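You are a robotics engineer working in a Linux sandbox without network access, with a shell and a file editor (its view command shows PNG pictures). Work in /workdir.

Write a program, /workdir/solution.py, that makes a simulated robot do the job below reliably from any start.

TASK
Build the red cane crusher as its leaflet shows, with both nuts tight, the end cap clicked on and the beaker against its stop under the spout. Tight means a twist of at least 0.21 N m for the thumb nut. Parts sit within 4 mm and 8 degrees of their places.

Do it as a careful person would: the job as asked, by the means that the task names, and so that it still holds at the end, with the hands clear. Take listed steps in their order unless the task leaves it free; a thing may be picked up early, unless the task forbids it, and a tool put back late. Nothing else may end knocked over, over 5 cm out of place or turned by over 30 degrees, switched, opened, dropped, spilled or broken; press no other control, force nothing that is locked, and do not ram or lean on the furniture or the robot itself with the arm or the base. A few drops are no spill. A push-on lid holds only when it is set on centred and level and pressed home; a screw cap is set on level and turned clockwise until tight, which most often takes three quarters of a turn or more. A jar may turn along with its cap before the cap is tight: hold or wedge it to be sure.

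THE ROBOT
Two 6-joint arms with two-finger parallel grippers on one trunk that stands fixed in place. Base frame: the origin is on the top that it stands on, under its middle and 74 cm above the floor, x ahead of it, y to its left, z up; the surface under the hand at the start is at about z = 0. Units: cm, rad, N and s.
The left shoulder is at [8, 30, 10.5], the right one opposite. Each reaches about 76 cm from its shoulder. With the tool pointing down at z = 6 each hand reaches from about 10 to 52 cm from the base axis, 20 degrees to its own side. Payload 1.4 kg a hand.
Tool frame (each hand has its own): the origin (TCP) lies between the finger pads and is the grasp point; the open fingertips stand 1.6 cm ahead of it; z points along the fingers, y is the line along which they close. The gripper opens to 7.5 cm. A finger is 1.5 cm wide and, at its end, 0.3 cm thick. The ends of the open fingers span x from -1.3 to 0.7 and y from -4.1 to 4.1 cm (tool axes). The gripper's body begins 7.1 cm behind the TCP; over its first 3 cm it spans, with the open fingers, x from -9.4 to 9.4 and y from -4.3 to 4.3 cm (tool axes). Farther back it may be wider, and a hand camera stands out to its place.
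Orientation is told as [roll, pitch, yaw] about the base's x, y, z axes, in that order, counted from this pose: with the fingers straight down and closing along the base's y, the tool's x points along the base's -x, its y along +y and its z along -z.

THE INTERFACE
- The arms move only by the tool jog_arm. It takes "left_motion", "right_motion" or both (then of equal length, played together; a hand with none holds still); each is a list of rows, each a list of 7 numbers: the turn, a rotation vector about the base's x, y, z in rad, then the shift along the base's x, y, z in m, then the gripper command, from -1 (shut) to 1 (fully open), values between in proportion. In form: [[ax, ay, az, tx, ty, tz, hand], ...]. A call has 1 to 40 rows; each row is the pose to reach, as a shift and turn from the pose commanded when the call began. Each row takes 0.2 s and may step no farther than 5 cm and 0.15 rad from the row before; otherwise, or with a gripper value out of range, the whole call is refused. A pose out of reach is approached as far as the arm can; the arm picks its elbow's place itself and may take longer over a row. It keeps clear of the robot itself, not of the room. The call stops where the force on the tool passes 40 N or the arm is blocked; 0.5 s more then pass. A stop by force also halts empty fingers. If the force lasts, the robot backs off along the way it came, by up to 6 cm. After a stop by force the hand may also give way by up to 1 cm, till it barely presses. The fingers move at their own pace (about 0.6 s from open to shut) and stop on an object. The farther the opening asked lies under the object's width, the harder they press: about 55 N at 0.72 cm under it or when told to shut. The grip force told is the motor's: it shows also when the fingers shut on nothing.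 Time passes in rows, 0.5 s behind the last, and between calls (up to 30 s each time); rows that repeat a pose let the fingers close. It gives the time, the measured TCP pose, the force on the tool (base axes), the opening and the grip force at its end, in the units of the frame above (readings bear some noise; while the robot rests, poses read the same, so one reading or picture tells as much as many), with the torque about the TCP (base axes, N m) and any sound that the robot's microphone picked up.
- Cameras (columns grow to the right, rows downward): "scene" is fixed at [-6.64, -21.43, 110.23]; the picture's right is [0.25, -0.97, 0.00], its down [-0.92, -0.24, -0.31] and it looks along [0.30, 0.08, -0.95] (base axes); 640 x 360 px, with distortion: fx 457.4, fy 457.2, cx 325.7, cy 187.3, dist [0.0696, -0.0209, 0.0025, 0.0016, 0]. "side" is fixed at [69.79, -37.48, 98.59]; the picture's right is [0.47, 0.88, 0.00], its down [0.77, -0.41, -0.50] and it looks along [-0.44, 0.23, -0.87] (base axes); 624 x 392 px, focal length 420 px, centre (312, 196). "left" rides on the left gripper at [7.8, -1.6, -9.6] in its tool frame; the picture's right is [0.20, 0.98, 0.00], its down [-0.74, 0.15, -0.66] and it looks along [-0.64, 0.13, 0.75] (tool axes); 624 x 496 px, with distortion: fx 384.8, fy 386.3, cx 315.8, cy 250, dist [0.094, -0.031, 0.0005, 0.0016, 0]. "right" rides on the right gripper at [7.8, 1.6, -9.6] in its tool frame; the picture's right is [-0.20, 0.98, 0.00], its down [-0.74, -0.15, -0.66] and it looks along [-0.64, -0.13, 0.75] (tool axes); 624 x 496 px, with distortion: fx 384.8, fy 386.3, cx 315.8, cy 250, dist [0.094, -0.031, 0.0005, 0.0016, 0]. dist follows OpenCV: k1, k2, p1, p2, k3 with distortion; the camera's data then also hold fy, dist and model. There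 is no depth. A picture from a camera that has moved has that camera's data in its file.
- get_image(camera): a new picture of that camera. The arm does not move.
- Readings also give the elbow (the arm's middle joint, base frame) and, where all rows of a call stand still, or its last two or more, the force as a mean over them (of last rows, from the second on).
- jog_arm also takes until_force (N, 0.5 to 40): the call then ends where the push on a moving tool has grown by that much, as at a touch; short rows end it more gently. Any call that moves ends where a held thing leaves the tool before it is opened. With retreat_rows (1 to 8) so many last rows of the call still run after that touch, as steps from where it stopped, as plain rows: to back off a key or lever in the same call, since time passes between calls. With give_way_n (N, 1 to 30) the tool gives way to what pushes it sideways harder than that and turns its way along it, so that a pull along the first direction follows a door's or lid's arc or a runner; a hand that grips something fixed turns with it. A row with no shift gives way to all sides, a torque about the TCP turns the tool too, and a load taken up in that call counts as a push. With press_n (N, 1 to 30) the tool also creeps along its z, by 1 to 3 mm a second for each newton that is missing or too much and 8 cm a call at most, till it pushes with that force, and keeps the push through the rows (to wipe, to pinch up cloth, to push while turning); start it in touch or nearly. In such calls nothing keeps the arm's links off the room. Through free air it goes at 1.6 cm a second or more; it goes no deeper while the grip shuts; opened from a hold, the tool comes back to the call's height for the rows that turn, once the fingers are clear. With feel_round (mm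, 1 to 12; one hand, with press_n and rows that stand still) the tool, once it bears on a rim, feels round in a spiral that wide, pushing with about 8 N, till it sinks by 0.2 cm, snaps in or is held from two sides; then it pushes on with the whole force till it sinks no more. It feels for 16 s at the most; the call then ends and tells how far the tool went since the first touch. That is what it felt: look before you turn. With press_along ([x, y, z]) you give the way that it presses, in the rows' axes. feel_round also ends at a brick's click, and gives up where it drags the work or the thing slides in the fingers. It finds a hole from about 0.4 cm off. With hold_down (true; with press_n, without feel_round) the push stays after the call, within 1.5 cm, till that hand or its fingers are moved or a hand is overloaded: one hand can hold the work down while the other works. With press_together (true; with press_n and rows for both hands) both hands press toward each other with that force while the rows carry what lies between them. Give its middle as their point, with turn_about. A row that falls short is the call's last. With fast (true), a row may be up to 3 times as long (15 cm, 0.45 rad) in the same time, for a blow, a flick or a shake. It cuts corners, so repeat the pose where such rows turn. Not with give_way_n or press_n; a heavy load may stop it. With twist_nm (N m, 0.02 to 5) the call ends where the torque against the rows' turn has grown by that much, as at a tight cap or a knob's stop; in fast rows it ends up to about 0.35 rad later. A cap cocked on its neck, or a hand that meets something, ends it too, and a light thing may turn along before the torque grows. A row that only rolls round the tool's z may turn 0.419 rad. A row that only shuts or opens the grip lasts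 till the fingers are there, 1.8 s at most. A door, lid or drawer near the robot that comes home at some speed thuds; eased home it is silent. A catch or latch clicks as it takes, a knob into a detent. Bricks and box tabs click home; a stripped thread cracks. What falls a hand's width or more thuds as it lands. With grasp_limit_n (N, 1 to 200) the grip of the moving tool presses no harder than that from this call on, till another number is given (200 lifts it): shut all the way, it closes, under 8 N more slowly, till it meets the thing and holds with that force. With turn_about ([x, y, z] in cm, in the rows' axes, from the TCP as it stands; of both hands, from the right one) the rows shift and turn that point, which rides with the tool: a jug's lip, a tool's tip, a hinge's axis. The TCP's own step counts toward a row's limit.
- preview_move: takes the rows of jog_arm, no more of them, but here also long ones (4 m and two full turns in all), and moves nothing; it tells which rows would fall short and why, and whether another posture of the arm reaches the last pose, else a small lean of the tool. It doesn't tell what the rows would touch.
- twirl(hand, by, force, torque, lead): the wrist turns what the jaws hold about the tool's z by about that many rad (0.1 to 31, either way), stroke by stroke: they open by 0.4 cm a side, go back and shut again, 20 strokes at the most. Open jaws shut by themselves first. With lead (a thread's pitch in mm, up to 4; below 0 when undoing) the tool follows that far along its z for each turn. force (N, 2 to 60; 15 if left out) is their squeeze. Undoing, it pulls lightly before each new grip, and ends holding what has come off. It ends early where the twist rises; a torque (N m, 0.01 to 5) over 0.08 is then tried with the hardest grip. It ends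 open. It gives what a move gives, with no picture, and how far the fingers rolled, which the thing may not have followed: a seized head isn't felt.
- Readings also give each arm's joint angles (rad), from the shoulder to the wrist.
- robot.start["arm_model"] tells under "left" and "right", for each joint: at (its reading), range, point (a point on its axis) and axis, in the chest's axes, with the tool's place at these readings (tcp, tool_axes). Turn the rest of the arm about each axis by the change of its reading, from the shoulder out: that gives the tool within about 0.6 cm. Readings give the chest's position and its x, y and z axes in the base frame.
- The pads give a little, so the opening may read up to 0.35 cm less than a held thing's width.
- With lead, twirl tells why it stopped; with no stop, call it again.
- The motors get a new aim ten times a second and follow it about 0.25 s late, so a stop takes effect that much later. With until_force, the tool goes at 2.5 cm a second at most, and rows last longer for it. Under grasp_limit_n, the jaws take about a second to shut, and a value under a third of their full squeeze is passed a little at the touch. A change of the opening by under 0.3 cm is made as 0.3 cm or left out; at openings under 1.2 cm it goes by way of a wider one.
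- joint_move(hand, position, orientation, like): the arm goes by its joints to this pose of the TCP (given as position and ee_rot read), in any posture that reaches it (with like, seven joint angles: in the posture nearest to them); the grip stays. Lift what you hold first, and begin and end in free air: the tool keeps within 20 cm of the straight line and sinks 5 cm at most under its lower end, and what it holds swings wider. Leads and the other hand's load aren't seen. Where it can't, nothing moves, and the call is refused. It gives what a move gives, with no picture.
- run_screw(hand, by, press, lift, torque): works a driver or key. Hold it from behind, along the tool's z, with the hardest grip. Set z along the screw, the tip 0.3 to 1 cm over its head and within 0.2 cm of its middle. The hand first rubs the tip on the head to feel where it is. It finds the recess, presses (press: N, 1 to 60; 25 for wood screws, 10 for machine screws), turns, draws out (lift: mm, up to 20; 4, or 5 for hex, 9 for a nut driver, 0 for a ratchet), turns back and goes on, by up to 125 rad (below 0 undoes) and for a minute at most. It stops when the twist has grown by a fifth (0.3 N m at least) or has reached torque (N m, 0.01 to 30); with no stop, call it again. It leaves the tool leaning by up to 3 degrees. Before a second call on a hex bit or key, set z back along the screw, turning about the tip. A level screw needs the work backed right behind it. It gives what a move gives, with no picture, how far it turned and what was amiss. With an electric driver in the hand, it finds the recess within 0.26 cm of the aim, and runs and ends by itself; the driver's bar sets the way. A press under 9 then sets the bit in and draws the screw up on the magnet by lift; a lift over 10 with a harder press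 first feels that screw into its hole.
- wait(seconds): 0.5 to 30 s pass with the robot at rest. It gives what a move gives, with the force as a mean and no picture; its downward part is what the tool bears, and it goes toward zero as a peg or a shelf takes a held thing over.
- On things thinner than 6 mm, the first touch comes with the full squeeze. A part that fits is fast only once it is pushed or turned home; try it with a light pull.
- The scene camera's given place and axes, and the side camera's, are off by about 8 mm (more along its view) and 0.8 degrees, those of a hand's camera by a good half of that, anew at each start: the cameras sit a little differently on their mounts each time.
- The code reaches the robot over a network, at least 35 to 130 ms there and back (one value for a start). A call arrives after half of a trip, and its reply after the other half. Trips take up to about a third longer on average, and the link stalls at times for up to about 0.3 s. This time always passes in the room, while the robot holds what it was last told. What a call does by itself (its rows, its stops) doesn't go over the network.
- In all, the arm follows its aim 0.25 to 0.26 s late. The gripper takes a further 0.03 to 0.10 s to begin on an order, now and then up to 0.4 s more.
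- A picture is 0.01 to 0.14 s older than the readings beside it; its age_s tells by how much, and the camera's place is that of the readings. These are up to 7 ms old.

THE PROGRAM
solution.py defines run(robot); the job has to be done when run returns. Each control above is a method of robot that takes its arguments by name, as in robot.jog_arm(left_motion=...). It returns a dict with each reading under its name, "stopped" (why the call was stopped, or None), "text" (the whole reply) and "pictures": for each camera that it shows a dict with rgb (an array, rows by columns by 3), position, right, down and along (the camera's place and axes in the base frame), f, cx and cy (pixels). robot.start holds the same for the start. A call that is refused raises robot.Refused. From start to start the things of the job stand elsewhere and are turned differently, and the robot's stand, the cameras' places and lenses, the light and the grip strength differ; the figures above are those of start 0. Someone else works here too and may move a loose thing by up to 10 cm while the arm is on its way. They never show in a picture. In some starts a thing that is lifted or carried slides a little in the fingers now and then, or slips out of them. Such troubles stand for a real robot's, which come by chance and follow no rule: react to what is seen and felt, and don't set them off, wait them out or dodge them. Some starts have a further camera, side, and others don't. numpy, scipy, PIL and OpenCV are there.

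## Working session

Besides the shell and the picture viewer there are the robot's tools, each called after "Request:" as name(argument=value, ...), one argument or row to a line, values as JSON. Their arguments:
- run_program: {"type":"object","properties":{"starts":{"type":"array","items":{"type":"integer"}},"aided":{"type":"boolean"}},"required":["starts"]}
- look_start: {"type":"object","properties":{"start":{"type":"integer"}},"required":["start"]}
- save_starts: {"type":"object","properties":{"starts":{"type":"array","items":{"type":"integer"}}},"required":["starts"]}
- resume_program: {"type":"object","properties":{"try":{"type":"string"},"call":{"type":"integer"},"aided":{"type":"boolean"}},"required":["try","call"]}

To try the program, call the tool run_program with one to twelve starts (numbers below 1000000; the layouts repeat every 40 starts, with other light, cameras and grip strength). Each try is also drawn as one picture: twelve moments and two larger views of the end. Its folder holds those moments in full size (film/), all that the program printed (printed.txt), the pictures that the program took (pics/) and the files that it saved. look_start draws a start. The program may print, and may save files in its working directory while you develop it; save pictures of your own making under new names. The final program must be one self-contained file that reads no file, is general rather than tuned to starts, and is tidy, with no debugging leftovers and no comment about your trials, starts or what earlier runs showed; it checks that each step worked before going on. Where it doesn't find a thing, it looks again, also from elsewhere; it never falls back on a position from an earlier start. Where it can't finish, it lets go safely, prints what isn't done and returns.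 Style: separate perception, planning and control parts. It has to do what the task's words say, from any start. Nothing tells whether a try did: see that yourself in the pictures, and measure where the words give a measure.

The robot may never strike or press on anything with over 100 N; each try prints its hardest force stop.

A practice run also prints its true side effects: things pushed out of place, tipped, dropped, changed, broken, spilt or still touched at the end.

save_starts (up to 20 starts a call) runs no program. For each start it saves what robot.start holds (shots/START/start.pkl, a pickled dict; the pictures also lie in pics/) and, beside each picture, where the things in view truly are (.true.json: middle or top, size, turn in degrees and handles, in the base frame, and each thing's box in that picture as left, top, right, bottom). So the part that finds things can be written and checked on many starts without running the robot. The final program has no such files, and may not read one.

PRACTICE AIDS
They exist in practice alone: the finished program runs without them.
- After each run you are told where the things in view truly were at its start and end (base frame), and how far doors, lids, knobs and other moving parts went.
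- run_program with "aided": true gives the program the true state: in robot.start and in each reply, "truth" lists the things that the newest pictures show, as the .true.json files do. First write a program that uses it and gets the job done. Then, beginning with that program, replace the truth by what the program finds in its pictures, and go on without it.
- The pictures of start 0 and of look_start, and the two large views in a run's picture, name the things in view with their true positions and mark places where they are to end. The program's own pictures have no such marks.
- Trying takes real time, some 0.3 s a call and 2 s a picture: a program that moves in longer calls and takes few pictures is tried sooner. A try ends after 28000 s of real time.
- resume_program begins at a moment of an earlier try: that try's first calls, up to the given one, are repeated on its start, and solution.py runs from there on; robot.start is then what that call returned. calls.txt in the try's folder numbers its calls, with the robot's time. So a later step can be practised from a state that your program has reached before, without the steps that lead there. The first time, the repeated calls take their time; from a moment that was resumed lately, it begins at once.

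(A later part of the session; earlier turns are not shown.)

Request:
run_program(
  starts=[0,7,22],
  aided=true,
)

```text
start 0: the program ran to its end; ended at 353 s after 191 calls; force stops 0; side effects: none; picture: runs/005_start0/film.png
truly, at the start (base frame, cm): crusher base middle [24.2, -6.3, 9.3], turned 106.0 degrees; juice beaker middle [32.4, 13.6, 3.6], turned 36.0 degrees; brass bush middle [18.2, 31.8, 2.1], turned -159.0 degrees; brass bush middle [20.4, 13.2, 2.1], turned 0.0 degrees; brass bush middle [28.6, 20.8, 2.1], turned 161.0 degrees; brass bush middle [43.0, 29.2, 2.1], turned 139.0 degrees; brass bush middle [39.3, 41.9, 0.9], turned -7.0 degrees; brass bush middle [28.2, 29.3, 2.1], turned 69.0 degrees; long roll middle [35.3, 26.4, 8.4], turned 79.0 degrees; short roll middle [17.6, 18.6, 6.9], turned 91.0 degrees; short roll middle [47.6, 8.3, 2.1], turned -5.0 degrees; spacer sleeve middle [32.4, -43.8, 5.4], turned -97.0 degrees; spacer sleeve middle [31.7, -49.5, 5.4], turned -97.0 degrees; top plate middle [40.5, -39.5, 2.6], turned -97.0 degrees; gear middle [27.7, -28.4, 2.2], turned -97.0 degrees; gear middle [26.7, -36.8, 2.2], turned -97.0 degrees
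truly, at the end (base frame, cm): crusher base middle [24.2, -6.3, 9.3], turned 106.0 degrees; juice beaker middle [32.4, 13.6, 3.6], turned 36.0 degrees; brass bush middle [18.2, 31.8, 2.1], turned -159.0 degrees; brass bush middle [20.4, 13.2, 2.1], turned 0.0 degrees; brass bush middle [28.6, 20.8, 2.1], turned 161.0 degrees; brass bush middle [43.0, 29.2, 2.1], turned 139.0 degrees; brass bush middle [39.3, 41.9, 0.9], turned -7.0 degrees; brass bush middle [28.2, 29.3, 2.1], turned 69.0 degrees; long roll middle [35.3, 26.4, 8.4], turned 79.0 degrees; short roll middle [17.6, 18.6, 6.9], turned 91.0 degrees; short roll middle [47.6, 8.3, 2.1], turned -5.0 degrees; spacer sleeve middle [32.4, -43.8, 5.4], turned -97.0 degrees; spacer sleeve middle [31.7, -49.5, 5.4], turned -97.0 degrees; top plate middle [40.5, -39.5, 2.6], turned -97.0 degrees; gear middle [27.7, -28.4, 2.2], turned -97.0 degrees; gear middle [26.7, -36.8, 2.2], turned -97.0 degrees
-0.39] [-0.22  0.06  0.5 ] [0.7, -1.1, 1.7] None 258.3 7.5
right [ 32.2 -34.4  27.3] err [-0.15  0.05 -0.07] [0.21 0.01 0.43] [0.0, 0.8, 1.0] None 264.4 7.5
right [17.9 -8.4 24.5] err [-0.06 -0.34  0.01] [-0.15  0.38 -0.14] [0.1, -0.1, -1.2] None 268.9 7.5
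right [ 20.3 -25.6  25. ] err [ 0.23 -0.15  0.06] [-0.17 -0.55 -0.5 ] [-0.1, 0.2, 0.4] None 271.5 7.5
right [ 18.3 -21.3  25.4] err [-0.2  -0.04 -0.04] [0.08 0.4  0.15] [-0.9, -0.9, 0.0] None 274.8 7.5
right [ 37.4 -41.1  26.7] err [-0.27  0.22 -0.07] [-0.34  0.21  0.23] [-0.4, 0.8, -0.8] None 279.3 7.5
right [ 23.9 -15.1  26.8] err [-0.01  0.05  0.06] [0.37 0.11 0.07] [-0.2, 0.7, 0.2] None 286.4 7.5
right [ 25.8 -28.   24.1] err [ 0.1  -0.18 -0.07] [-0.08 -0.27  0.12] [-0.6, 0.4, -1.2] None 292.4 7.5
right [ 19.5 -10.9  26.7] err [-0.    0.01 -0.07] [-0.24  0.17  0.23] [1.2, 0.1, 0.5] None 294.2 7.5
right [ 29.6 -39.   25.7] err [ 0.02  0.02 -0.22] [0.24 0.21 0.25] [-0.2, 0.6, -0.4] None 297.4 7.5
right [ 19.9 -13.2  26.4] err [-0.14  0.04 -0.2 ] [-0.28  0.26  0.06] [1.3, 0.2, 2.3] None 300.9 7.5
right [ 29.5 -24.1  25.1] err [-0.09 -0.08 -0.03] [ 0.37  0.12 -0.19] [-1.1, 0.6, -2.9] None 302.8 7.5
right [ 18.6 -12.3  26.3] err [-0.19 -0.1   0.02] [-0.05  0.44 -0.11] [0.8, 0.0, 2.1] None 306.1 7.5
right [ 26.4 -34.5  26.2] err [0.08 0.01 0.12] [-0.23  0.4   0.08] [1.4, -1.0, 1.7] None 309.8 7.5
right [ 22.3 -12.3  25.3] err [-0.25 -0.33 -0.22] [-0.12 -0.14  0.37] [1.2, 0.6, 1.4] None 312.1 7.5
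right [ 32.4 -46.6  25.1] err [-0.13  0.04 -0.14] [0.28 0.31 0.28] [-1.5, 1.3, -2.0] None 315.6 7.5
right [ 12.9 -18.6  24.8] err [-0.1  -0.07 -0.14] [0.2  0.13 0.28] [0.4, -1.0, -0.9] None 322.1 7.5
right [ 23.4 -31.4  24.5] err [-0.16 -0.   -0.19] [0.33 0.38 0.27] [0.8, 1.2, 0.2] None 326.1 7.5
right [ 16.7 -17.4  24.8] err [-0.1   0.02 -0.05] [0.02 0.25 0.09] [0.6, 0.2, 0.8] None 331.6 7.5
right [ 34.6 -22.5  24.2] err [-0.39 -0.19 -0.12] [-0.65  0.36  0.26] [-2.0, 0.1, -1.6] None 336.1 7.5
right [ 18.7 -17.7  24.5] err [-0.03  0.01  0.04] [ 0.11 -0.16 -0.02] [0.3, -0.8, 0.5] None 340.2 7.5
right [ 28.7 -20.4  26.7] err [-0.12  0.01 -0.08] [-0.18  0.24  0.24] [-0.5, -0.7, -1.3] None 345.7 7.5
t 305.17211866378784
right [ 32.2 -19.8  38.4] err [ 0.04  0.05 -0.07] [ 0.06 -0.08 -0.05] [-0.7, 0.8, -2.1] None 347.2 7.5
right [ 30.6 -30.   34.8] err [-0.02  0.14  0.04] [0.33 0.15 0.1 ] [0.4, 0.1, 1.6] None 350.2 7.5
right [ 17.2 -52.   34.8] err [-0.27 -0.08 -0.15] [ 0.17 -0.01 -0.48] [-0.2, 1.3, -2.2] None 352.6 7.5

start 7: the program ran to its end; ended at 321 s after 187 calls; force stops 0; side effects: none; picture: runs/005_start7/film.png
truly, at the start (base frame, cm): crusher base middle [27.0, -15.6, 9.3], turned 174.0 degrees; juice beaker middle [34.4, 0.1, 3.6], turned 130.0 degrees; brass bush middle [29.9, 24.7, 2.1], turned -65.0 degrees; brass bush middle [15.0, 13.1, 0.9], turned -99.0 degrees; brass bush middle [18.4, 24.6, 2.1], turned 127.0 degrees; brass bush middle [40.4, -1.4, 2.1], turned 179.0 degrees; brass bush middle [34.5, 19.9, 2.1], turned 137.0 degrees; brass bush middle [16.2, 2.8, 2.1], turned 10.0 degrees; long roll middle [36.5, 8.3, 8.4], turned 72.0 degrees; short roll middle [29.2, 10.4, 6.9], turned 17.0 degrees; short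 roll middle [44.4, 33.7, 2.2], turned 175.0 degrees; spacer sleeve middle [34.4, -51.0, 5.4], turned -92.0 degrees; spacer sleeve middle [34.2, -56.8, 5.4], turned -92.0 degrees; top plate middle [42.0, -46.1, 2.6], turned -92.0 degrees; gear middle [28.5, -33.5, 2.2], turned 179.0 degrees; gear middle [27.9, -48.8, 2.2], turned -174.0 degrees
truly, at the end (base frame, cm): crusher base middle [27.0, -15.6, 9.3], turned 174.0 degrees; juice beaker middle [34.4, 0.1, 3.6], turned 130.0 degrees; brass bush middle [29.9, 24.7, 2.1], turned -65.0 degrees; brass bush middle [15.0, 13.1, 0.9], turned -99.0 degrees; brass bush middle [18.4, 24.6, 2.1], turned 127.0 degrees; brass bush middle [40.4, -1.4, 2.1], turned 179.0 degrees; brass bush middle [34.5, 19.9, 2.1], turned 137.0 degrees; brass bush middle [16.2, 2.8, 2.1], turned 10.0 degrees; long roll middle [36.5, 8.3, 8.4], turned 72.0 degrees; short roll middle [29.2, 10.4, 6.9], turned 17.0 degrees; short roll middle [44.4, 33.7, 2.2], turned 175.0 degrees; spacer sleeve middle [34.4, -51.0, 5.4], turned -92.0 degrees; spacer sleeve middle [34.2, -56.8, 5.4], turned -92.0 degrees; top plate middle [42.0, -46.1, 2.6], turned -92.0 degrees; gear middle [28.5, -33.5, 2.2], turned 179.0 degrees; gear middle [27.9, -48.8, 2.2], turned -174.0 degrees
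6 -0.1 ] [1.2, -0.9, 1.2] None 239.0 7.5
right [ 30.5 -40.7  28.4] err [-0.06  0.24 -0.04] [ 0.65  0.34 -0.01] [-0.7, -0.1, -1.7] None 242.6 7.5
right [ 17.3 -18.1  23.7] err [ 0.13  0.03 -0.03] [-0.24 -0.42  0.04] [0.5, 0.3, 0.1] None 245.6 7.5
right [ 33.2 -32.7  26.1] err [0.04 0.06 0.01] [ 0.25 -0.42  0.33] [0.0, -0.2, -0.6] None 249.7 7.5
right [ 26.1 -19.7  25.2] err [ 0.05 -0.07 -0.03] [-0.12  0.17 -0.45] [0.3, 1.0, 1.4] None 256.9 7.5
right [ 20.2 -49.2  27.4] err [ 0.05 -0.07  0.09] [-0.3  -0.08 -0.23] [0.2, -0.3, 1.2] None 259.3 7.5
right [ 18.3 -19.   24.3] err [-0.13 -0.13 -0.06] [-0.25  0.09  0.08] [0.2, 1.0, 2.3] None 261.9 7.5
right [ 32.8 -42.1  24.4] err [ 0.02  0.02 -0.14] [0.3  0.15 0.43] [-1.2, 0.5, -1.1] None 265.3 7.5
right [ 20.4 -12.8  26.5] err [-0.06  0.13 -0.  ] [0.32 0.2  0.28] [1.4, 0.9, 0.2] None 267.9 7.5
right [ 33.1 -48.9  25.1] err [-0.3   0.03 -0.11] [ 0.37 -0.03 -0.3 ] [0.2, -0.2, 0.8] None 271.0 7.5
right [ 21.7 -17.4  27.7] err [-0.05 -0.07 -0.03] [-0.38 -0.27  0.18] [0.8, -0.3, 1.3] None 274.6 7.5
right [ 23.4 -38.8  26.4] err [ 0.05 -0.23  0.1 ] [ 0.29  0.11 -0.6 ] [0.9, -0.1, 1.8] None 277.2 7.5
right [ 17.6 -18.8  26.2] err [-0.03 -0.01  0.11] [ 0.56 -0.16 -0.15] [0.6, -0.3, -1.2] None 281.0 7.5
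right [ 33.6 -43.2  26.5] err [-0.12 -0.03  0.  ] [-0.33  0.28  0.3 ] [-1.4, 2.2, -2.8] None 284.2 7.5
right [ 23.7 -23.4  28.9] err [-0.01  0.03 -0.06] [0.23 0.3  0.03] [0.1, 1.3, -1.2] None 291.8 7.5
right [ 27.9 -36.7  23.4] err [ 0.07 -0.08  0.08] [-0.01 -0.19  0.35] [-1.8, -0.2, -1.9] None 297.8 7.5
right [ 24.  -23.5  26.6] err [-0.07  0.06  0.02] [ 0.33  0.01 -0.22] [-0.1, 0.5, 0.1] None 301.8 7.5
right [ 22.2 -45.8  25.4] err [ 0.16  0.25 -0.02] [ 0.28 -0.06  0.01] [-1.1, -0.6, 0.9] None 304.2 7.5
right [ 23.2 -19.7  25.6] err [ 0.04 -0.01  0.09] [ 0.12  0.24 -0.07] [-0.9, 0.6, 1.3] None 307.1 7.5
right [ 28.6 -45.9  26.3] err [-0.04 -0.16 -0.05] [-0.14  0.07 -0.3 ] [-1.0, -0.1, -1.3] None 309.7 7.5
right [ 23.3 -14.6  25.3] err [-0.03 -0.19 -0.08] [-0.4   0.31  0.36] [0.1, -0.2, -0.1] None 313.3 7.5
right [ 29.3 -46.2  23.9] err [-0.04 -0.12 -0.02] [ 0.34  0.16 -0.34] [-0.9, 0.0, -1.7] None 315.9 7.5
t 288.280335187912
right [ 26.3 -44.1  34.9] err [ 0.3  -0.16 -0.02] [-0.21 -0.14 -0.15] [0.8, 0.2, -1.3] None 317.4 7.5
right [ 30.6 -30.   34.8] err [-0.21  0.16 -0.06] [0.17 0.26 0.46] [0.8, 0.9, 2.2] None 318.9 7.5
right [ 17.2 -52.   34.8] err [ 0.04  0.   -0.06] [-0.05 -0.21 -0.29] [0.2, 0.2, 1.1] None 321.2 7.5

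start 22: the program ran to its end; ended at 312 s after 181 calls; force stops 0; side effects: none; picture: runs/005_start22/film.png
truly, at the start (base frame, cm): crusher base middle [25.9, 28.5, 9.3], turned 82.0 degrees; juice beaker middle [23.4, 50.6, 3.6], turned -3.0 degrees; brass bush middle [17.6, 48.3, 2.1], turned 168.0 degrees; brass bush middle [21.1, 59.0, 2.1], turned 21.0 degrees; brass bush middle [8.3, 64.2, 0.9], turned -157.0 degrees; brass bush middle [29.1, 53.9, 2.1], turned 179.0 degrees; brass bush middle [22.0, 66.1, 2.1], turned 27.0 degrees; brass bush middle [21.6, 73.0, 2.1], turned -50.0 degrees; long roll middle [34.7, 58.9, 8.6], turned -95.0 degrees; short roll middle [31.5, 66.5, 6.9], turned -38.0 degrees; short roll middle [15.6, 57.6, 6.9], turned 98.0 degrees; spacer sleeve middle [28.5, -7.7, 5.4], turned -90.0 degrees; spacer sleeve middle [28.5, -13.5, 5.4], turned -90.0 degrees; top plate middle [36.0, -2.5, 2.6], turned -90.0 degrees; gear middle [22.0, 7.0, 2.2], turned -90.0 degrees; gear middle [22.0, -1.5, 2.2], turned -90.0 degrees
truly, at the end (base frame, cm): crusher base middle [25.9, 28.5, 9.3], turned 82.0 degrees; juice beaker middle [23.4, 50.6, 3.6], turned -3.0 degrees; brass bush middle [17.6, 48.3, 2.1], turned 168.0 degrees; brass bush middle [21.1, 59.0, 2.1], turned 21.0 degrees; brass bush middle [8.3, 64.2, 0.9], turned -157.0 degrees; brass bush middle [29.1, 53.9, 2.1], turned 179.0 degrees; brass bush middle [22.0, 66.1, 2.1], turned 27.0 degrees; brass bush middle [21.6, 73.0, 2.1], turned -50.0 degrees; long roll middle [34.7, 58.9, 8.6], turned -95.0 degrees; short roll middle [31.5, 66.5, 6.9], turned -38.0 degrees; short roll middle [15.6, 57.6, 6.9], turned 98.0 degrees; spacer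 sleeve middle [28.5, -7.7, 5.4], turned -90.0 degrees; spacer sleeve middle [28.5, -13.5, 5.4], turned -90.0 degrees; top plate middle [36.0, -2.5, 2.6], turned -90.0 degrees; gear middle [22.0, 7.0, 2.2], turned -90.0 degrees; gear middle [22.0, -1.5, 2.2], turned -90.0 degrees
rr [-0.07 -0.36 -0.17] [-0.85 -0.17  0.18] [-2.3, -1.0, -1.9] None 215.3 7.5
right [ 30.2 -14.9  30.3] err [-0.13  0.    0.11] [-0.12  0.02  0.33] [0.9, -0.3, 1.3] None 219.3 7.5
right [28.7  9.6 24.4] err [-0.12 -0.08 -0.02] [-0.21  0.16 -0.37] [0.7, 1.6, 0.9] None 225.7 7.5
right [32.2 -9.8 27.4] err [ 0.19 -0.09 -0.08] [-0.35 -0.3   0.4 ] [2.0, 1.0, 0.4] None 231.3 7.5
right [33.1 10.1 25.9] err [ 0.   -0.06  0.16] [ 0.13 -0.09 -0.34] [-1.6, -3.0, -2.2] None 238.1 7.5
right [ 27.6 -20.6  27.8] err [ 0.1  -0.06 -0.02] [-0.24 -0.43  0.07] [1.3, -0.6, 0.4] None 245.7 7.5
right [31.7  9.6 24.3] err [-0.02  0.07  0.02] [ 0.06  0.22 -0.39] [-2.0, -3.3, -2.6] None 252.3 7.5
right [ 22.  -12.3  25.5] err [ 0.22  0.01 -0.02] [-0.32 -0.66 -0.05] [1.8, 0.6, 1.9] None 256.1 7.5
right [22.   7.7 26.2] err [-0.02  0.07  0.24] [ 0.2   0.29 -0.18] [-2.4, -3.4, -3.2] None 258.6 7.5
right [25.1 -9.7 25.5] err [ 0.04  0.18 -0.02] [ 0.52  0.25 -0.29] [0.1, 0.8, 1.1] None 262.0 7.5
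right [26.2  7.8 31.5] err [ 0.18 -0.03 -0.12] [-0.1   0.09 -0.58] [-1.4, -0.9, -1.1] None 263.8 7.5
right [14.8 -7.2 26. ] err [ 0.03 -0.1  -0.16] [-0.13 -0.28  0.29] [1.7, 0.9, 0.8] None 269.2 7.5
right [33.5  8.3 28.5] err [-0.2  -0.08 -0.06] [-0.09  0.75 -0.32] [-1.4, -2.8, -3.7] None 273.6 7.5
right [ 25.8 -16.8  26.9] err [0.2  0.3  0.25] [ 0.23 -0.17  0.21] [1.4, -1.2, 1.6] None 275.9 7.5
right [28.9  6.9 24.7] err [ 0.14 -0.01 -0.07] [-0.49 -0.2   0.11] [-2.3, -2.3, -3.1] None 278.5 7.5
right [ 31.8 -24.3  25.4] err [0.15 0.2  0.02] [ 0.21 -0.22 -0.07] [-0.5, -0.2, 2.0] None 280.9 7.5
right [20.7  9.8 25.7] err [-0.01 -0.16  0.07] [-0.04 -0.28  0.23] [-1.2, -2.8, -2.4] None 284.0 7.5
right [22.2 -4.6 25.7] err [ 0.09 -0.09 -0.05] [-0.21 -0.66  0.17] [1.0, 1.0, 0.9] None 287.8 7.5
right [34.6  6.6 28.4] err [-0.14 -0.09 -0.07] [ 0.04  0.59 -0.47] [-1.8, -2.7, -2.2] None 293.4 7.5
right [20.3 -5.8 25. ] err [0.03 0.15 0.08] [ 0.26 -0.06  0.11] [1.0, -0.3, -1.3] None 297.1 7.5
right [27.7  7.7 29.7] err [ 0.1  -0.04  0.03] [-0.    0.05 -0.34] [-2.0, -2.0, -2.9] None 300.7 7.5
right [23.5 -5.2 25.8] err [ 0.02 -0.06 -0.11] [-0.38 -0.12 -0.14] [0.7, -0.2, 1.8] None 305.3 7.5
t 479.38541436195374
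right [18.2 -8.1 40.2] err [-0.07 -0.03  0.09] [ 0.24 -0.08  0.43] [1.1, -0.2, 2.0] None 307.0 7.5
right [ 30.6 -30.   34.8] err [-0.01  0.16 -0.12] [ 0.09  0.03 -0.43] [0.8, 0.4, 0.8] None 309.5 7.5
right [ 17.2 -52.   34.8] err [-0.24 -0.01 -0.16] [ 0.45  0.08 -0.67] [-0.3, 0.9, -2.2] None 311.9 7.5
```

```bash
cd /workdir; grep -h '^t ' runs/00[5-7]*/printed.txt; grep -c . runs/00[5-7]*/printed.txt; grep -h 'reach\|short' runs/00[5-7]*/printed.txt | head; ls -l --time-style=full-iso runs/*/film.png
```

```text
t 7.471063613891602
t 24.464557886123657
t 161.76273846626282
t 188.46093106269836
t 305.17211866378784
t 6.5874857902526855
t 247.15096998214722
t 347.9710078239441
t 363.6126136779785
t 479.38541436195374
t 6.485037088394165
t 25.393113613128662
t 150.47158765792847
t 176.7078893184662
t 288.280335187912
runs/005_start0/printed.txt:97
runs/005_start22/printed.txt:97
runs/005_start7/printed.txt:97
-rw-r--r-- 1 agent agent 1145385 1970-01-01 00:00:00.000000000 +0000 runs/003_start0/film.png
-rw-r--r-- 1 agent agent 1197498 1970-01-01 00:00:00.000000000 +0000 runs/004_start0/film.png
-rw-r--r-- 1 agent agent 1499808 1970-01-01 00:00:00.000000000 +0000 runs/005_start0/film.png
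-rw-r--r-- 1 agent agent 1574658 1970-01-01 00:00:00.000000000 +0000 runs/005_start22/film.png
-rw-r--r-- 1 agent agent 1318785 1970-01-01 00:00:00.000000000 +0000 runs/005_start7/film.png
```

```bash
cd /workdir
cat > dev/sfm.py <<'E'
import sys,pickle,glob,cv2,numpy as np,scipy.sparse as sp,scipy.sparse.linalg as spl
sys.path.insert(0,'/workdir/dev')
from kin import *
def load(run):
    V=[]
    for f in sorted(glob.glob(run+'/p*.pkl')):
        d=pickle.load(open(f,'rb')); p=d['r']['pictures'][d['cam']]
        R=np.array([p['right'],p['down'],p['along']]).T; u,_,v=np.linalg.svd(R)
        V.append(dict(cam=d['cam'],tag=d['tag'],rgb=p['rgb'],R=u@v,c=np.array(p['position'],float),K=np.array([[p['f'],0,p['cx']],[0,p.get('fy',p['f']),p['cy']],[0,0,1]]),dist=np.array(p.get('dist',[0]*5),float),last=d['last'],cmd=d['cmd'],f=f))
    return V
def sfm(V,off=0.0):
    sift=cv2.SIFT_create(1500,contrastThreshold=0.02)
    masks={}
    for h in('left','right'):
        G=np.array([cv2.cvtColor(v['rgb'],cv2.COLOR_RGB2GRAY) for v in V if v['cam']==h])
        if len(G): masks[h]=255-cv2.dilate(((np.percentile(G,35,axis=0)<70)&(np.percentile(G,80,axis=0)<120)).astype(np.uint8)*255,np.ones((11,11),np.uint8))
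    for v in V:
        kp,de=sift.detectAndCompute(cv2.cvtColor(v['rgb'],cv2.COLOR_RGB2GRAY),masks.get(v['cam']))
        v['px']=np.array([k.pt for k in kp])-0.25+off; v['de']=np.sqrt(de/de.sum(1,keepdims=True)).astype(np.float32)
        v['xy']=cv2.undistortPoints(v['px'][:,None],v['K'],v['dist'])[:,0]
    par={}
    def find(a):
        while par.setdefault(a,a)!=a: par[a]=par[par[a]]; a=par[a]
        return a
    for i,a in enumerate(V):
        for j,b in enumerate(V[:i]):
            if a['R'][:,2]@b['R'][:,2]<0.55: continue
            D=2-2*a['de']@b['de'].T; o=np.argpartition(D,1,axis=1)[:,:2]; r=np.arange(len(D))
            g=(D[r,o[:,0]]<0.55*D[r,o[:,1]])&(D.argmin(0)[o[:,0]]==r)
            if g.sum()<15: continue
            E,m=cv2.findEssentialMat(a['xy'][g],b['xy'][o[g,0]],np.eye(3),cv2.USAC_MAGSAC,0.999,0.8/385)
            if m is None or m.sum()<15: continue
            for x,y in zip(r[g][m[:,0]>0],o[g,0][m[:,0]>0]): par[find((i,x))]=find((j,y))
    T={}
    for a in list(par): T.setdefault(find(a),[]).append(a)
    T=[t for t in T.values() if len(t)>=3 and len({i for i,_ in t})==len(t)]
    ci=np.array([i for t in T for i,_ in t]);pi=np.array([k for k,t in enumerate(T) for _ in t]);uv=np.array([V[i]['xy'][x] for t in T for i,x in t])
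    return ci,pi,uv
def skew(v):
    S=np.zeros(v.shape[:-1]+(3,3));S[...,0,1]=-v[...,2];S[...,0,2]=v[...,1];S[...,1,2]=-v[...,0];return S-np.swapaxes(S,-1,-2)
def ba(V,ci,pi,uv):
    n=len(V);m=pi.max()+1
    R=np.array([v['R'] for v in V]);c=np.array([v['c'] for v in V]);R0=R.copy();c0=c.copy()
    d=np.einsum('nij,nj->ni',R[ci],np.c_[uv,np.ones(len(uv))]);d/=np.linalg.norm(d,axis=1,keepdims=True)
    def tri(R,c):
        d=np.einsum('nij,nj->ni',R[ci],np.c_[uv,np.ones(len(uv))]);d/=np.linalg.norm(d,axis=1,keepdims=True)
        P=np.eye(3)-d[:,:,None]*d[:,None,:]*0.995
        A=np.zeros((m,3,3));b=np.zeros((m,3));np.add.at(A,pi,P);np.add.at(b,pi,np.einsum('nij,nj->ni',P,c[ci]+d*70))
        return np.linalg.solve(A,b[...,None])[...,0]
    X=tri(R,c)
    for it in range(60):
        if it in(8,16): X=tri(R,c)
        sig=max(0.5,20*0.8**it)/385
        D=X[pi]-c[ci];Y=np.einsum('nji,nj->ni',R[ci],D);ok=Y[:,2]>3;Y[~ok,2]=3
        r=Y[:,:2]/Y[:,2:]-uv;e=np.linalg.norm(r,axis=1);w=ok/(1+(e/sig)**2)/sig**2
        Jp=np.zeros((len(r),2,3));Jp[:,0,0]=Jp[:,1,1]=1/Y[:,2];Jp[:,:,2]=-Y[:,:2]/Y[:,2:]**2
        JX=Jp@np.swapaxes(R[ci],1,2);Jc=np.concatenate([JX@skew(D),-JX],2)
        A=np.zeros((m,3,3));np.add.at(A,pi,w[:,None,None]*np.swapaxes(JX,1,2)@JX);dist=np.linalg.norm(X-[25,0,25],axis=1);A+=np.eye(3)*(30/(dist+20)**2)[:,None,None]
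        gx=np.zeros((m,3));np.add.at(gx,pi,np.einsum('n,nki,nk->ni',w,JX,r))
        B=np.zeros((n,6,6));np.add.at(B,ci,w[:,None,None]*np.swapaxes(Jc,1,2)@Jc);gc=np.zeros((n,6));np.add.at(gc,ci,np.einsum('n,nki,nk->ni',w,Jc,r))
        pw=np.array([1/0.06**2]*3+[1/1.0**2]*3);B+=np.diag(pw);gc+=pw*np.c_[Rot.from_matrix(R@np.swapaxes(R0,1,2)).as_rotvec(),c-c0]
        Wb=w[:,None,None]*np.swapaxes(Jc,1,2)@JX
        W=sp.coo_matrix((Wb.ravel(),((ci[:,None,None]*6+np.arange(6)[:,None]+0*np.arange(3)).ravel(),(pi[:,None,None]*3+np.arange(3)+0*np.arange(6)[:,None]).ravel())),shape=(6*n,3*m)).tocsr()
        Ai=sp.bsr_matrix((np.linalg.inv(A),np.arange(m),np.arange(m+1))).tocsr()
        S=sp.block_diag(list(B)).toarray()-(W@Ai@W.T).toarray()
        dc=-np.linalg.solve(S,gc.ravel()-W@(Ai@gx.ravel()));dx=-(Ai@(gx.ravel()+W.T@dc))
        dc=dc.reshape(n,6);R=Rot.from_rotvec(dc[:,:3]).as_matrix()@R;c=c+dc[:,3:];X=X+dx.reshape(m,3)
    cnt=np.bincount(ci,e<1/385,n)
    print('tracks',m,'obs',len(ci),'med px',np.median(e)*385,'inl',np.mean(e<1/385),'cnt',cnt.astype(int))
    return R,c,X,S,cnt,np.bincount(pi,e<1/385)
if __name__=='__main__':
    for run in sys.argv[1:]:
        V=[v for v in load(run) if v['cam'] in('left','right') and v['tag']!='grip']
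        ci,pi,uv=sfm(V);R,c,X,S,cnt,pc=ba(V,ci,pi,uv)
        pickle.dump(dict(R=R,c=c,X=X,S=S,cnt=cnt,pc=pc,f=[v['f'] for v in V],tr=(ci,pi,uv)),open(run+'/sfm.bin','wb'))
E
export OMP_NUM_THREADS=1; (time python3 dev/sfm.py runs/005_start0 runs/005_start22) 2>&1 & python3 dev/sfm.py runs/005_start7; wait
```

```text
tracks 2850 obs 16244 med px 0.2428389962485579 inl 0.8798325535582369 cnt [159 279 214 105 255 235 163 127 312 403 372  76 170 295 315 132 381 112
 217 206 237 241 230 139 299 163 199 200 119 313 129 265 105 267 259  72
 412 162 339  38 279   6 363  57 389  23 195  32 221  52 366 105 300   8
 256  52 304  20 312  17 214  41 362   0 321  46 389 105 392 140 185  24]
tracks 2881 obs 16070 med px 0.24840652609143826 inl 0.871437461107654 cnt [141 208 248  98 260 172 310  77 254 383  86 130 359 177 288 162 271 213
 256  71 272 197 232 232 245 212 321 235 263 391 207 111 216 100 263 111
 345  58 244  33  69  11 315  26 331 229 100  36 299 215 280  31 323 163
 356  24 114  96 266  25 343  50 326  32 312   0 300  48 300  87 337 108]
tracks 3520 obs 22230 med px 0.25681834323102737 inl 0.8590643274853801 cnt [502 139 369 192 360 346 505 148 408 281 504 211 472  68 459 105 416 224
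 306  84 477 156 455 110 497 124 455  19 449 114 480 118 492 174 505 167
 319 201 267 105 338  20 327  22 301 235 393 243 215 278 300  16 327   0
 231  21 366 214 314 254 178 271 230 261 411  68 305 102 378 140 348 207]

real	1m17.097s
user	1m17.322s
sys	0m1.413s
```

```bash
cd /workdir; cat > dev/kfit.py <<'E'
import sys,pickle,numpy as np
sys.path.insert(0,'/workdir/dev')
from sfm import *
from scipy.optimize import least_squares
np.set_printoptions(precision=2,suppress=True,linewidth=170)
def rvs(v): return Rot.from_rotvec(v).as_matrix()
def fkv(h,Q,full=False):
    s=1 if h=='left' else -1;n=len(Q);ex,ey,ez=np.eye(3)
    ax=[];o=[]
    R=rvs(-s*Q[:,0:1]*ez);p=np.array([6,30*s,10.5])+0*Q[:,:3];ax.append(-s*R[:,:,2]);o.append(p);p=p+R@[2,0,0]
    ax.append(R[:,:,1]);o.append(p);R=R@rvs(Q[:,1:2]*ey);p=p+R@[0,0,26.41]
    ax.append(R[:,:,1]);o.append(p);R=R@rvs(Q[:,2:3]*ey);p=p+R@[-6,0,24.5]
    ax.append(R[:,:,1]);o.append(p);R=R@rvs(Q[:,3:4]*ey);p=p+R@[0,0,7.4]
    ax.append(-s*R[:,:,0]);o.append(p);R=R@rvs(-s*(Q[:,4:5]-np.pi/2)*ex)
    ax.append(-s*R[:,:,2]);o.append(p);R=R@rvs(-s*Q[:,5:6]*ez)
    p=p+R@[4.4,0,16.63]
    return (p,R,np.stack(ax,1),np.stack(o,1)) if full else (p,R)
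def grav(h,Q):
    p,R,ax,o=fkv(h,Q,True)
    com=[(o[:,1]+o[:,2])/2,(o[:,2]+o[:,3])/2,(o[:,3]+o[:,4])/2,o[:,4]+R@[0,0,2],o[:,4]+R@[0,0,8]];m=[1.5,1.0,0.45,0.4,0.75]
    T=np.zeros(Q.shape)
    for j in range(1,6):
        for k in range(j-1,5): T[:,j]+=np.einsum('ni,ni->n',np.cross(com[k]-o[:,j],[0,0,-9.81*m[k]]),ax[:,j])/100
    return T
def data(run):
    S=pickle.load(open(run+'/sfm.bin','rb'));V={v['f']:v for v in load(run)};V=[V[f] for f in S['f']]
    D={}
    for h in('left','right'):
        I=[i for i,v in enumerate(V) if v['cam']==h]
        Q=np.array([ik(h,V[i]['last'][h+'_position'],rpy(*V[i]['last'][h+'_ee_rot'])) for i in I])
        Qc=np.array([ik(h,*V[i]['cmd'][h]) for i in I])
        dirn=np.sign(np.diff(Q,axis=0,prepend=Q[:1]))
        p,R=fkv(h,Q)
        mc=np.mean([R[k].T@(V[i]['c']-p[k]) for k,i in enumerate(I)],0);mR=Rot.from_matrix([R[k].T@V[i]['R'] for k,i in enumerate(I)]).mean().as_matrix()
        g=S['cnt'][I]>80
        D[h]=dict(Q=Q[g],Qc=Qc[g],dirn=dirn[g],mc=mc,mR=mR,R=S['R'][I][g],c=S['c'][I][g],T=grav(h,Q)[g],I=np.array(I)[g])
    return D,S,V
def fit(D,feats,verbose=True):
    F={h:np.stack([f(D[h]) for f,_ in feats.values()],-1) for h in D};k=len(feats);per=6*k+6
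    def res(x,pr=True):
        out=[];G=rv(x[:3])
        for a,h in enumerate(D):
            d=D[h];y=x[7+a*per:7+(a+1)*per]
            p,R=fkv(h,d['Q']+(F[h]*y[6:].reshape(k,6).T).sum(-1))
            c=p+R@(d['mc']+y[3:6]);Rc=R@rv(y[:3])@d['mR']
            out.append(np.c_[np.degrees(Rot.from_matrix(G@d['R']@np.swapaxes(Rc,1,2)).as_rotvec()),(((d['c']-25)*(1+x[6]))@G.T+25+x[3:6]-c)*10])
        out=np.vstack(out)
        if not pr: return out
        sg=np.r_[[1e3]*7,np.tile(np.r_[[.01]*3,[.4]*3,np.repeat([s for _,s in feats.values()],6)],2)]
        return np.r_[(out/[.1,.1,.1,.5,.5,.5]).ravel(),x/sg]
    r=least_squares(res,np.zeros(7+2*per),loss='soft_l1');x=r.x;e=res(x,False)
    print(list(feats),'rms deg/mm',e.std(0),'scale',x[6].round(4))
    if verbose:
        for a,h in enumerate(D):
            y=x[7+a*per:7+(a+1)*per];print(' ',h,'mount',np.degrees(y[:3]),y[3:6])
            for n,row in zip(feats,y[6:].reshape(k,6)): print('    ',n,np.degrees(row))
    return x,e
one=(lambda d:np.ones_like(d['Q']),0.05);tau=(lambda d:d['T'],0.02);dr=(lambda d:d['dirn'],0.01);lin=(lambda d:d['Q']-d['Q'].mean(0),0.03);sg=(lambda d:np.tanh(d['T']/0.1),0.02)
s1=(lambda d:np.sin(d['Q']),0.02);c1=(lambda d:np.cos(d['Q']),0.02);s2=(lambda d:np.sin(2*d['Q']),0.02);c2=(lambda d:np.cos(2*d['Q']),0.02)
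if __name__=='__main__':
    for run in sys.argv[1:]:
        D,S,V=data(run);print(run,D['left']['mc'],D['right']['mc'])
        fit(D,dict(one=one),False);fit(D,dict(one=one,tau=tau),False);fit(D,dict(one=one,dr=dr),False);fit(D,dict(one=one,tau=tau,dr=dr));fit(D,dict(one=one,tau=tau,dr=dr,lin=lin,sg=sg),False)
E
python3 dev/kfit.py runs/005_start0 runs/005_start7 runs/005_start22
```

```text
runs/005_start0 [ 7.82 -1.61 -9.61] [ 7.83  1.65 -9.68]
['one'] rms deg/mm [0.32 0.23 0.52 1.56 1.68 0.76] scale -0.0017
['one', 'tau'] rms deg/mm [0.3  0.18 0.53 1.59 1.6  0.67] scale -0.0008
['one', 'dr'] rms deg/mm [0.28 0.21 0.5  1.44 1.67 0.69] scale -0.0022
['one', 'tau', 'dr'] rms deg/mm [0.25 0.17 0.52 1.51 1.59 0.66] scale -0.0012
  left mount [-0.63  0.    0.17] [ 0.07 -0.52  0.01]
     one [-1.71  0.75 -1.67  0.5   0.35 -0.73]
     tau [-0.   -0.    0.21  0.13  0.6  -0.  ]
     dr [-0.05 -0.04 -0.1   0.01 -0.05 -0.01]
  right mount [-0.02 -0.25 -0.03] [ 0.03  0.3  -0.74]
     one [ 2.   -0.35 -2.61 -3.78 -0.92  2.18]
     tau [ 0.    0.09  0.37 -0.58  1.55 -0.  ]
     dr [-0.08  0.02 -0.01  0.06  0.14 -0.07]
['one', 'tau', 'dr', 'lin', 'sg'] rms deg/mm [0.24 0.16 0.49 1.29 1.59 0.6 ] scale -0.0026
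runs/005_start7 [ 7.83 -1.62 -9.63] [ 7.83  1.61 -9.7 ]
['one'] rms deg/mm [0.17 0.19 0.14 0.99 1.   0.76] scale 0.0008
['one', 'tau'] rms deg/mm [0.1  0.1  0.13 0.79 0.67 0.6 ] scale 0.0013
['one', 'dr'] rms deg/mm [0.13 0.19 0.11 0.88 0.66 0.72] scale -0.0002
['one', 'tau', 'dr'] rms deg/mm [0.1  0.11 0.11 0.67 0.5  0.6 ] scale 0.0005
  left mount [-0.35  0.58 -0.12] [0.28 0.33 0.25]
     one [-0.09  0.31  1.18 -0.15  1.36 -0.14]
     tau [0.   0.07 0.01 0.55 0.93 0.  ]
     dr [-0.07  0.12  0.18  0.   -0.02 -0.07]
  right mount [-0.18  0.02  0.03] [-0.22 -0.2   0.33]
     one [ 1.08 -0.22  1.37 -1.09  2.2  -0.98]
     tau [-0.    0.22  0.02  0.08  0.99  0.  ]
     dr [ 0.03 -0.1  -0.06  0.   -0.04 -0.06]
['one', 'tau', 'dr', 'lin', 'sg'] rms deg/mm [0.07 0.09 0.1  0.44 0.38 0.47] scale 0.0022
runs/005_start22 [ 7.87 -1.6  -9.62] [ 7.82  1.61 -9.71]
['one'] rms deg/mm [0.18 0.15 0.16 0.62 0.54 0.63] scale -0.0005
['one', 'tau'] rms deg/mm [0.12 0.11 0.12 0.55 0.49 0.38] scale 0.0007
['one', 'dr'] rms deg/mm [0.13 0.11 0.11 0.48 0.48 0.51] scale 0.0004
['one', 'tau', 'dr'] rms deg/mm [0.08 0.08 0.09 0.45 0.43 0.35] scale 0.0009
  left mount [-0.11 -0.9  -0.03] [-0.11 -0.08  0.38]
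     one [-1.57  0.15  0.7  -0.14 -0.06  2.01]
     tau [ 0.    0.06  0.06  0.21  1.17 -0.  ]
     dr [-0.01  0.24  0.03  0.   -0.05 -0.03]
  right mount [-0.16  0.53 -0.05] [ 0.22  0.07 -0.35]
     one [ 1.36  0.4  -0.24 -3.69 -0.59 -0.71]
     tau [0.   0.06 0.09 0.25 1.15 0.  ]
     dr [-0.09 -0.09 -0.    0.   -0.02 -0.05]
['one', 'tau', 'dr', 'lin', 'sg'] rms deg/mm [0.07 0.06 0.07 0.38 0.37 0.36] scale -0.0001
```

```bash
cd /workdir; cat > tmp/t.py <<'E'
import sys;sys.path.insert(0,'/workdir/dev')
from kfit import *
# exact given mount from start pictures
for h in('left','right'):
    M=[];C=[]
    for s in range(40):
        d=pickle.load(open(f'shots/{s}/start.pkl','rb'));p=d['pictures'][h];R=rpy(*d[h+'_ee_rot'])
        C.append(R.T@(np.array(p['position'])-d[h+'_position']));M.append(R.T@np.array([p['right'],p['down'],p['along']]).T)
    np.set_printoptions(precision=4)
    print(h,np.mean(C,0),np.std(C,0),np.mean(M,0).T,np.std(M,0).max())
np.set_printoptions(precision=2)
D,S,V=data('runs/005_start0')
for v in V[:6]+V[40:46]:
    h=v['cam'];R=rpy(*v['last'][h+'_ee_rot']);print(R.T@(v['c']-v['last'][h+'_position']),v['last']['text'][-200:].split('\n')[-3][:60])
x,e=fit(D,dict(one=one,tau=tau,dr=dr),False)
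I=np.r_[D['left']['I'],D['right']['I']]
for i,r in zip(I,e):
    if np.abs(r[3:]).max()>1.5: print(i,S['cnt'][i],r)
E
python3 tmp/t.py
```

```text
left [ 7.8349 -1.6341 -9.6101] [0.0519 0.048  0.0187] [[ 0.2028  0.9792  0.0001]
 [-0.7386  0.153  -0.6566]
 [-0.6429  0.1331  0.7543]] 0.001122336926275613
right [ 7.8221  1.6042 -9.7031] [0.0453 0.0499 0.0217] [[-0.2031  0.9792  0.    ]
 [-0.7385 -0.1531 -0.6566]
 [-0.643  -0.1334  0.7542]] 0.0012545737211079287
[ 7.91 -1.65 -9.62] left joints allow a turn about the tool's z of: [0.524, -3.8
[ 7.76 -1.66 -9.59] left joints allow a turn about the tool's z of: [3.84, -0.69
[ 7.86 -1.54 -9.65] left joints allow a turn about the tool's z of: [1.222, -2.9
[ 7.77 -1.68 -9.61] left joints allow a turn about the tool's z of: [4.014, -0.3
[ 7.83 -1.57 -9.65] left joints allow a turn about the tool's z of: [1.92, -2.44
[ 7.79 -1.56 -9.6 ] left joints allow a turn about the tool's z of: [1.047, -3.3
[ 7.78  1.56 -9.7 ] right joints allow a turn about the tool's z of: [4.189, -0.
[ 7.76  1.59 -9.7 ] right joints allow a turn about the tool's z of: [4.189, -0.
[ 7.86  1.68 -9.67] right joints allow a turn about the tool's z of: [0.349, -4.
[ 7.9   1.61 -9.69] right joints allow a turn about the tool's z of: [0.698, -3.
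[ 7.85  1.71 -9.68] right joints allow a turn about the tool's z of: [1.047, -3.
[ 7.8   1.71 -9.71] right joints allow a turn about the tool's z of: [1.745, -2.
['one', 'tau', 'dr'] rms deg/mm [0.25 0.17 0.52 1.51 1.59 0.66] scale -0.0012
17 213.0 [-0.09 -0.04 -0.04 -1.93 -0.96 -0.17]
35 111.0 [-0.04 -0.37 -0.16 -0.92  0.61  1.93]
44 331.0 [ 0.15  0.03  0.38 -1.51  0.08  0.59]
46 100.0 [ 0.68 -0.07  0.   -0.09 -1.53 -0.86]
48 299.0 [ 0.63  0.49 -2.26  0.69  1.66  0.95]
49 215.0 [-0.03  0.08  3.05 10.31 10.89 -0.07]
54 356.0 [ 0.47  0.04 -0.03 -0.25 -1.65 -0.06]
```

```bash
cd /workdir
cat > dev/cal.py <<'E'
import sys;sys.path.insert(0,'/workdir/dev')
from kfit import *
def views(run):
    import os
    D,S,V=data(run)
    if os.path.exists(run+'/gauge.bin'): x=pickle.load(open(run+'/gauge.bin','rb'))
    else: x,e=fit(D,dict(one=one,tau=tau,dr=dr),False);pickle.dump(x,open(run+'/gauge.bin','wb'))
    G=rv(x[:3])
    for i,v in enumerate(V): v['R']=G@S['R'][i];v['c']=G@((S['c'][i]-25)*(1+x[6]))+25+x[3:6];v['cnt']=S['cnt'][i];v['i']=i
    X=((S['X']-25)*(1+x[6]))@G.T+25+x[3:6]
    return [v for v in V if v['cnt']>80],X,S['pc']
def proj(v,P):
    Y=(np.asarray(P,float).reshape(-1,3)-v['c'])@v['R']
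    return cv2.projectPoints(Y,np.zeros(3),np.zeros(3),v['K'],v['dist'])[0][:,0],Y[:,2]
def warp(v,P,half,n=300,up=(0,0,1)):
    z=unit(P-v['c']);x=unit(np.cross(z,up));y=np.cross(z,x)
    g=(np.arange(n)-(n-1)/2)/n*2*half
    W=P+g[None,:,None]*x+g[:,None,None]*y
    u=proj(v,W)[0].reshape(n,n,2).astype(np.float32)
    return cv2.remap(v['rgb'][:,:,::-1],u[...,0],u[...,1],cv2.INTER_CUBIC)
def best(V,P,k,ymax=200):
    c=[]
    for v in V:
        u,z=proj(v,P)
        if z[0]>5 and 40<u[0,0]<584 and 30<u[0,1]<ymax: c.append((z[0],v['i'],v))
    return [v for _,_,v in sorted(c)[:k]]
E
cat > tmp/t.py <<'E'
import sys;sys.path.insert(0,'/workdir/dev');sys.path.insert(0,'/workdir')
from cal import *
from mont import mont
V,X,pc=views('runs/005_start7');V0,_,_=views('runs/005_start0');V2,_,_=views('runs/005_start22')
ims=[]
for W,P in((V,[27,-15.6,7]),(V0,[24.2,-6.3,7]),(V2,[25.9,28.5,7])):
    P=np.array(P);B=best(W,P,40,170)
    az=np.array([np.arctan2(*(v['c']-P)[1::-1]) for v in B]);az=np.unwrap(az);o=np.argsort(az)
    for k in o[np.linspace(0,len(o)-1,4).astype(int)]: ims.append(warp(B[k],P,13,460));cv2.putText(ims[-1],str(B[k]['i']),(5,25),0,0.8,(0,255,255),2)
mont(ims,4)
E
python3 tmp/t.py
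```

```text
['one', 'tau', 'dr'] rms deg/mm [0.1  0.11 0.11 0.67 0.5  0.6 ] scale 0.0005
['one', 'tau', 'dr'] rms deg/mm [0.25 0.17 0.52 1.51 1.59 0.66] scale -0.0012
['one', 'tau', 'dr'] rms deg/mm [0.08 0.08 0.09 0.45 0.43 0.35] scale 0.0009
```

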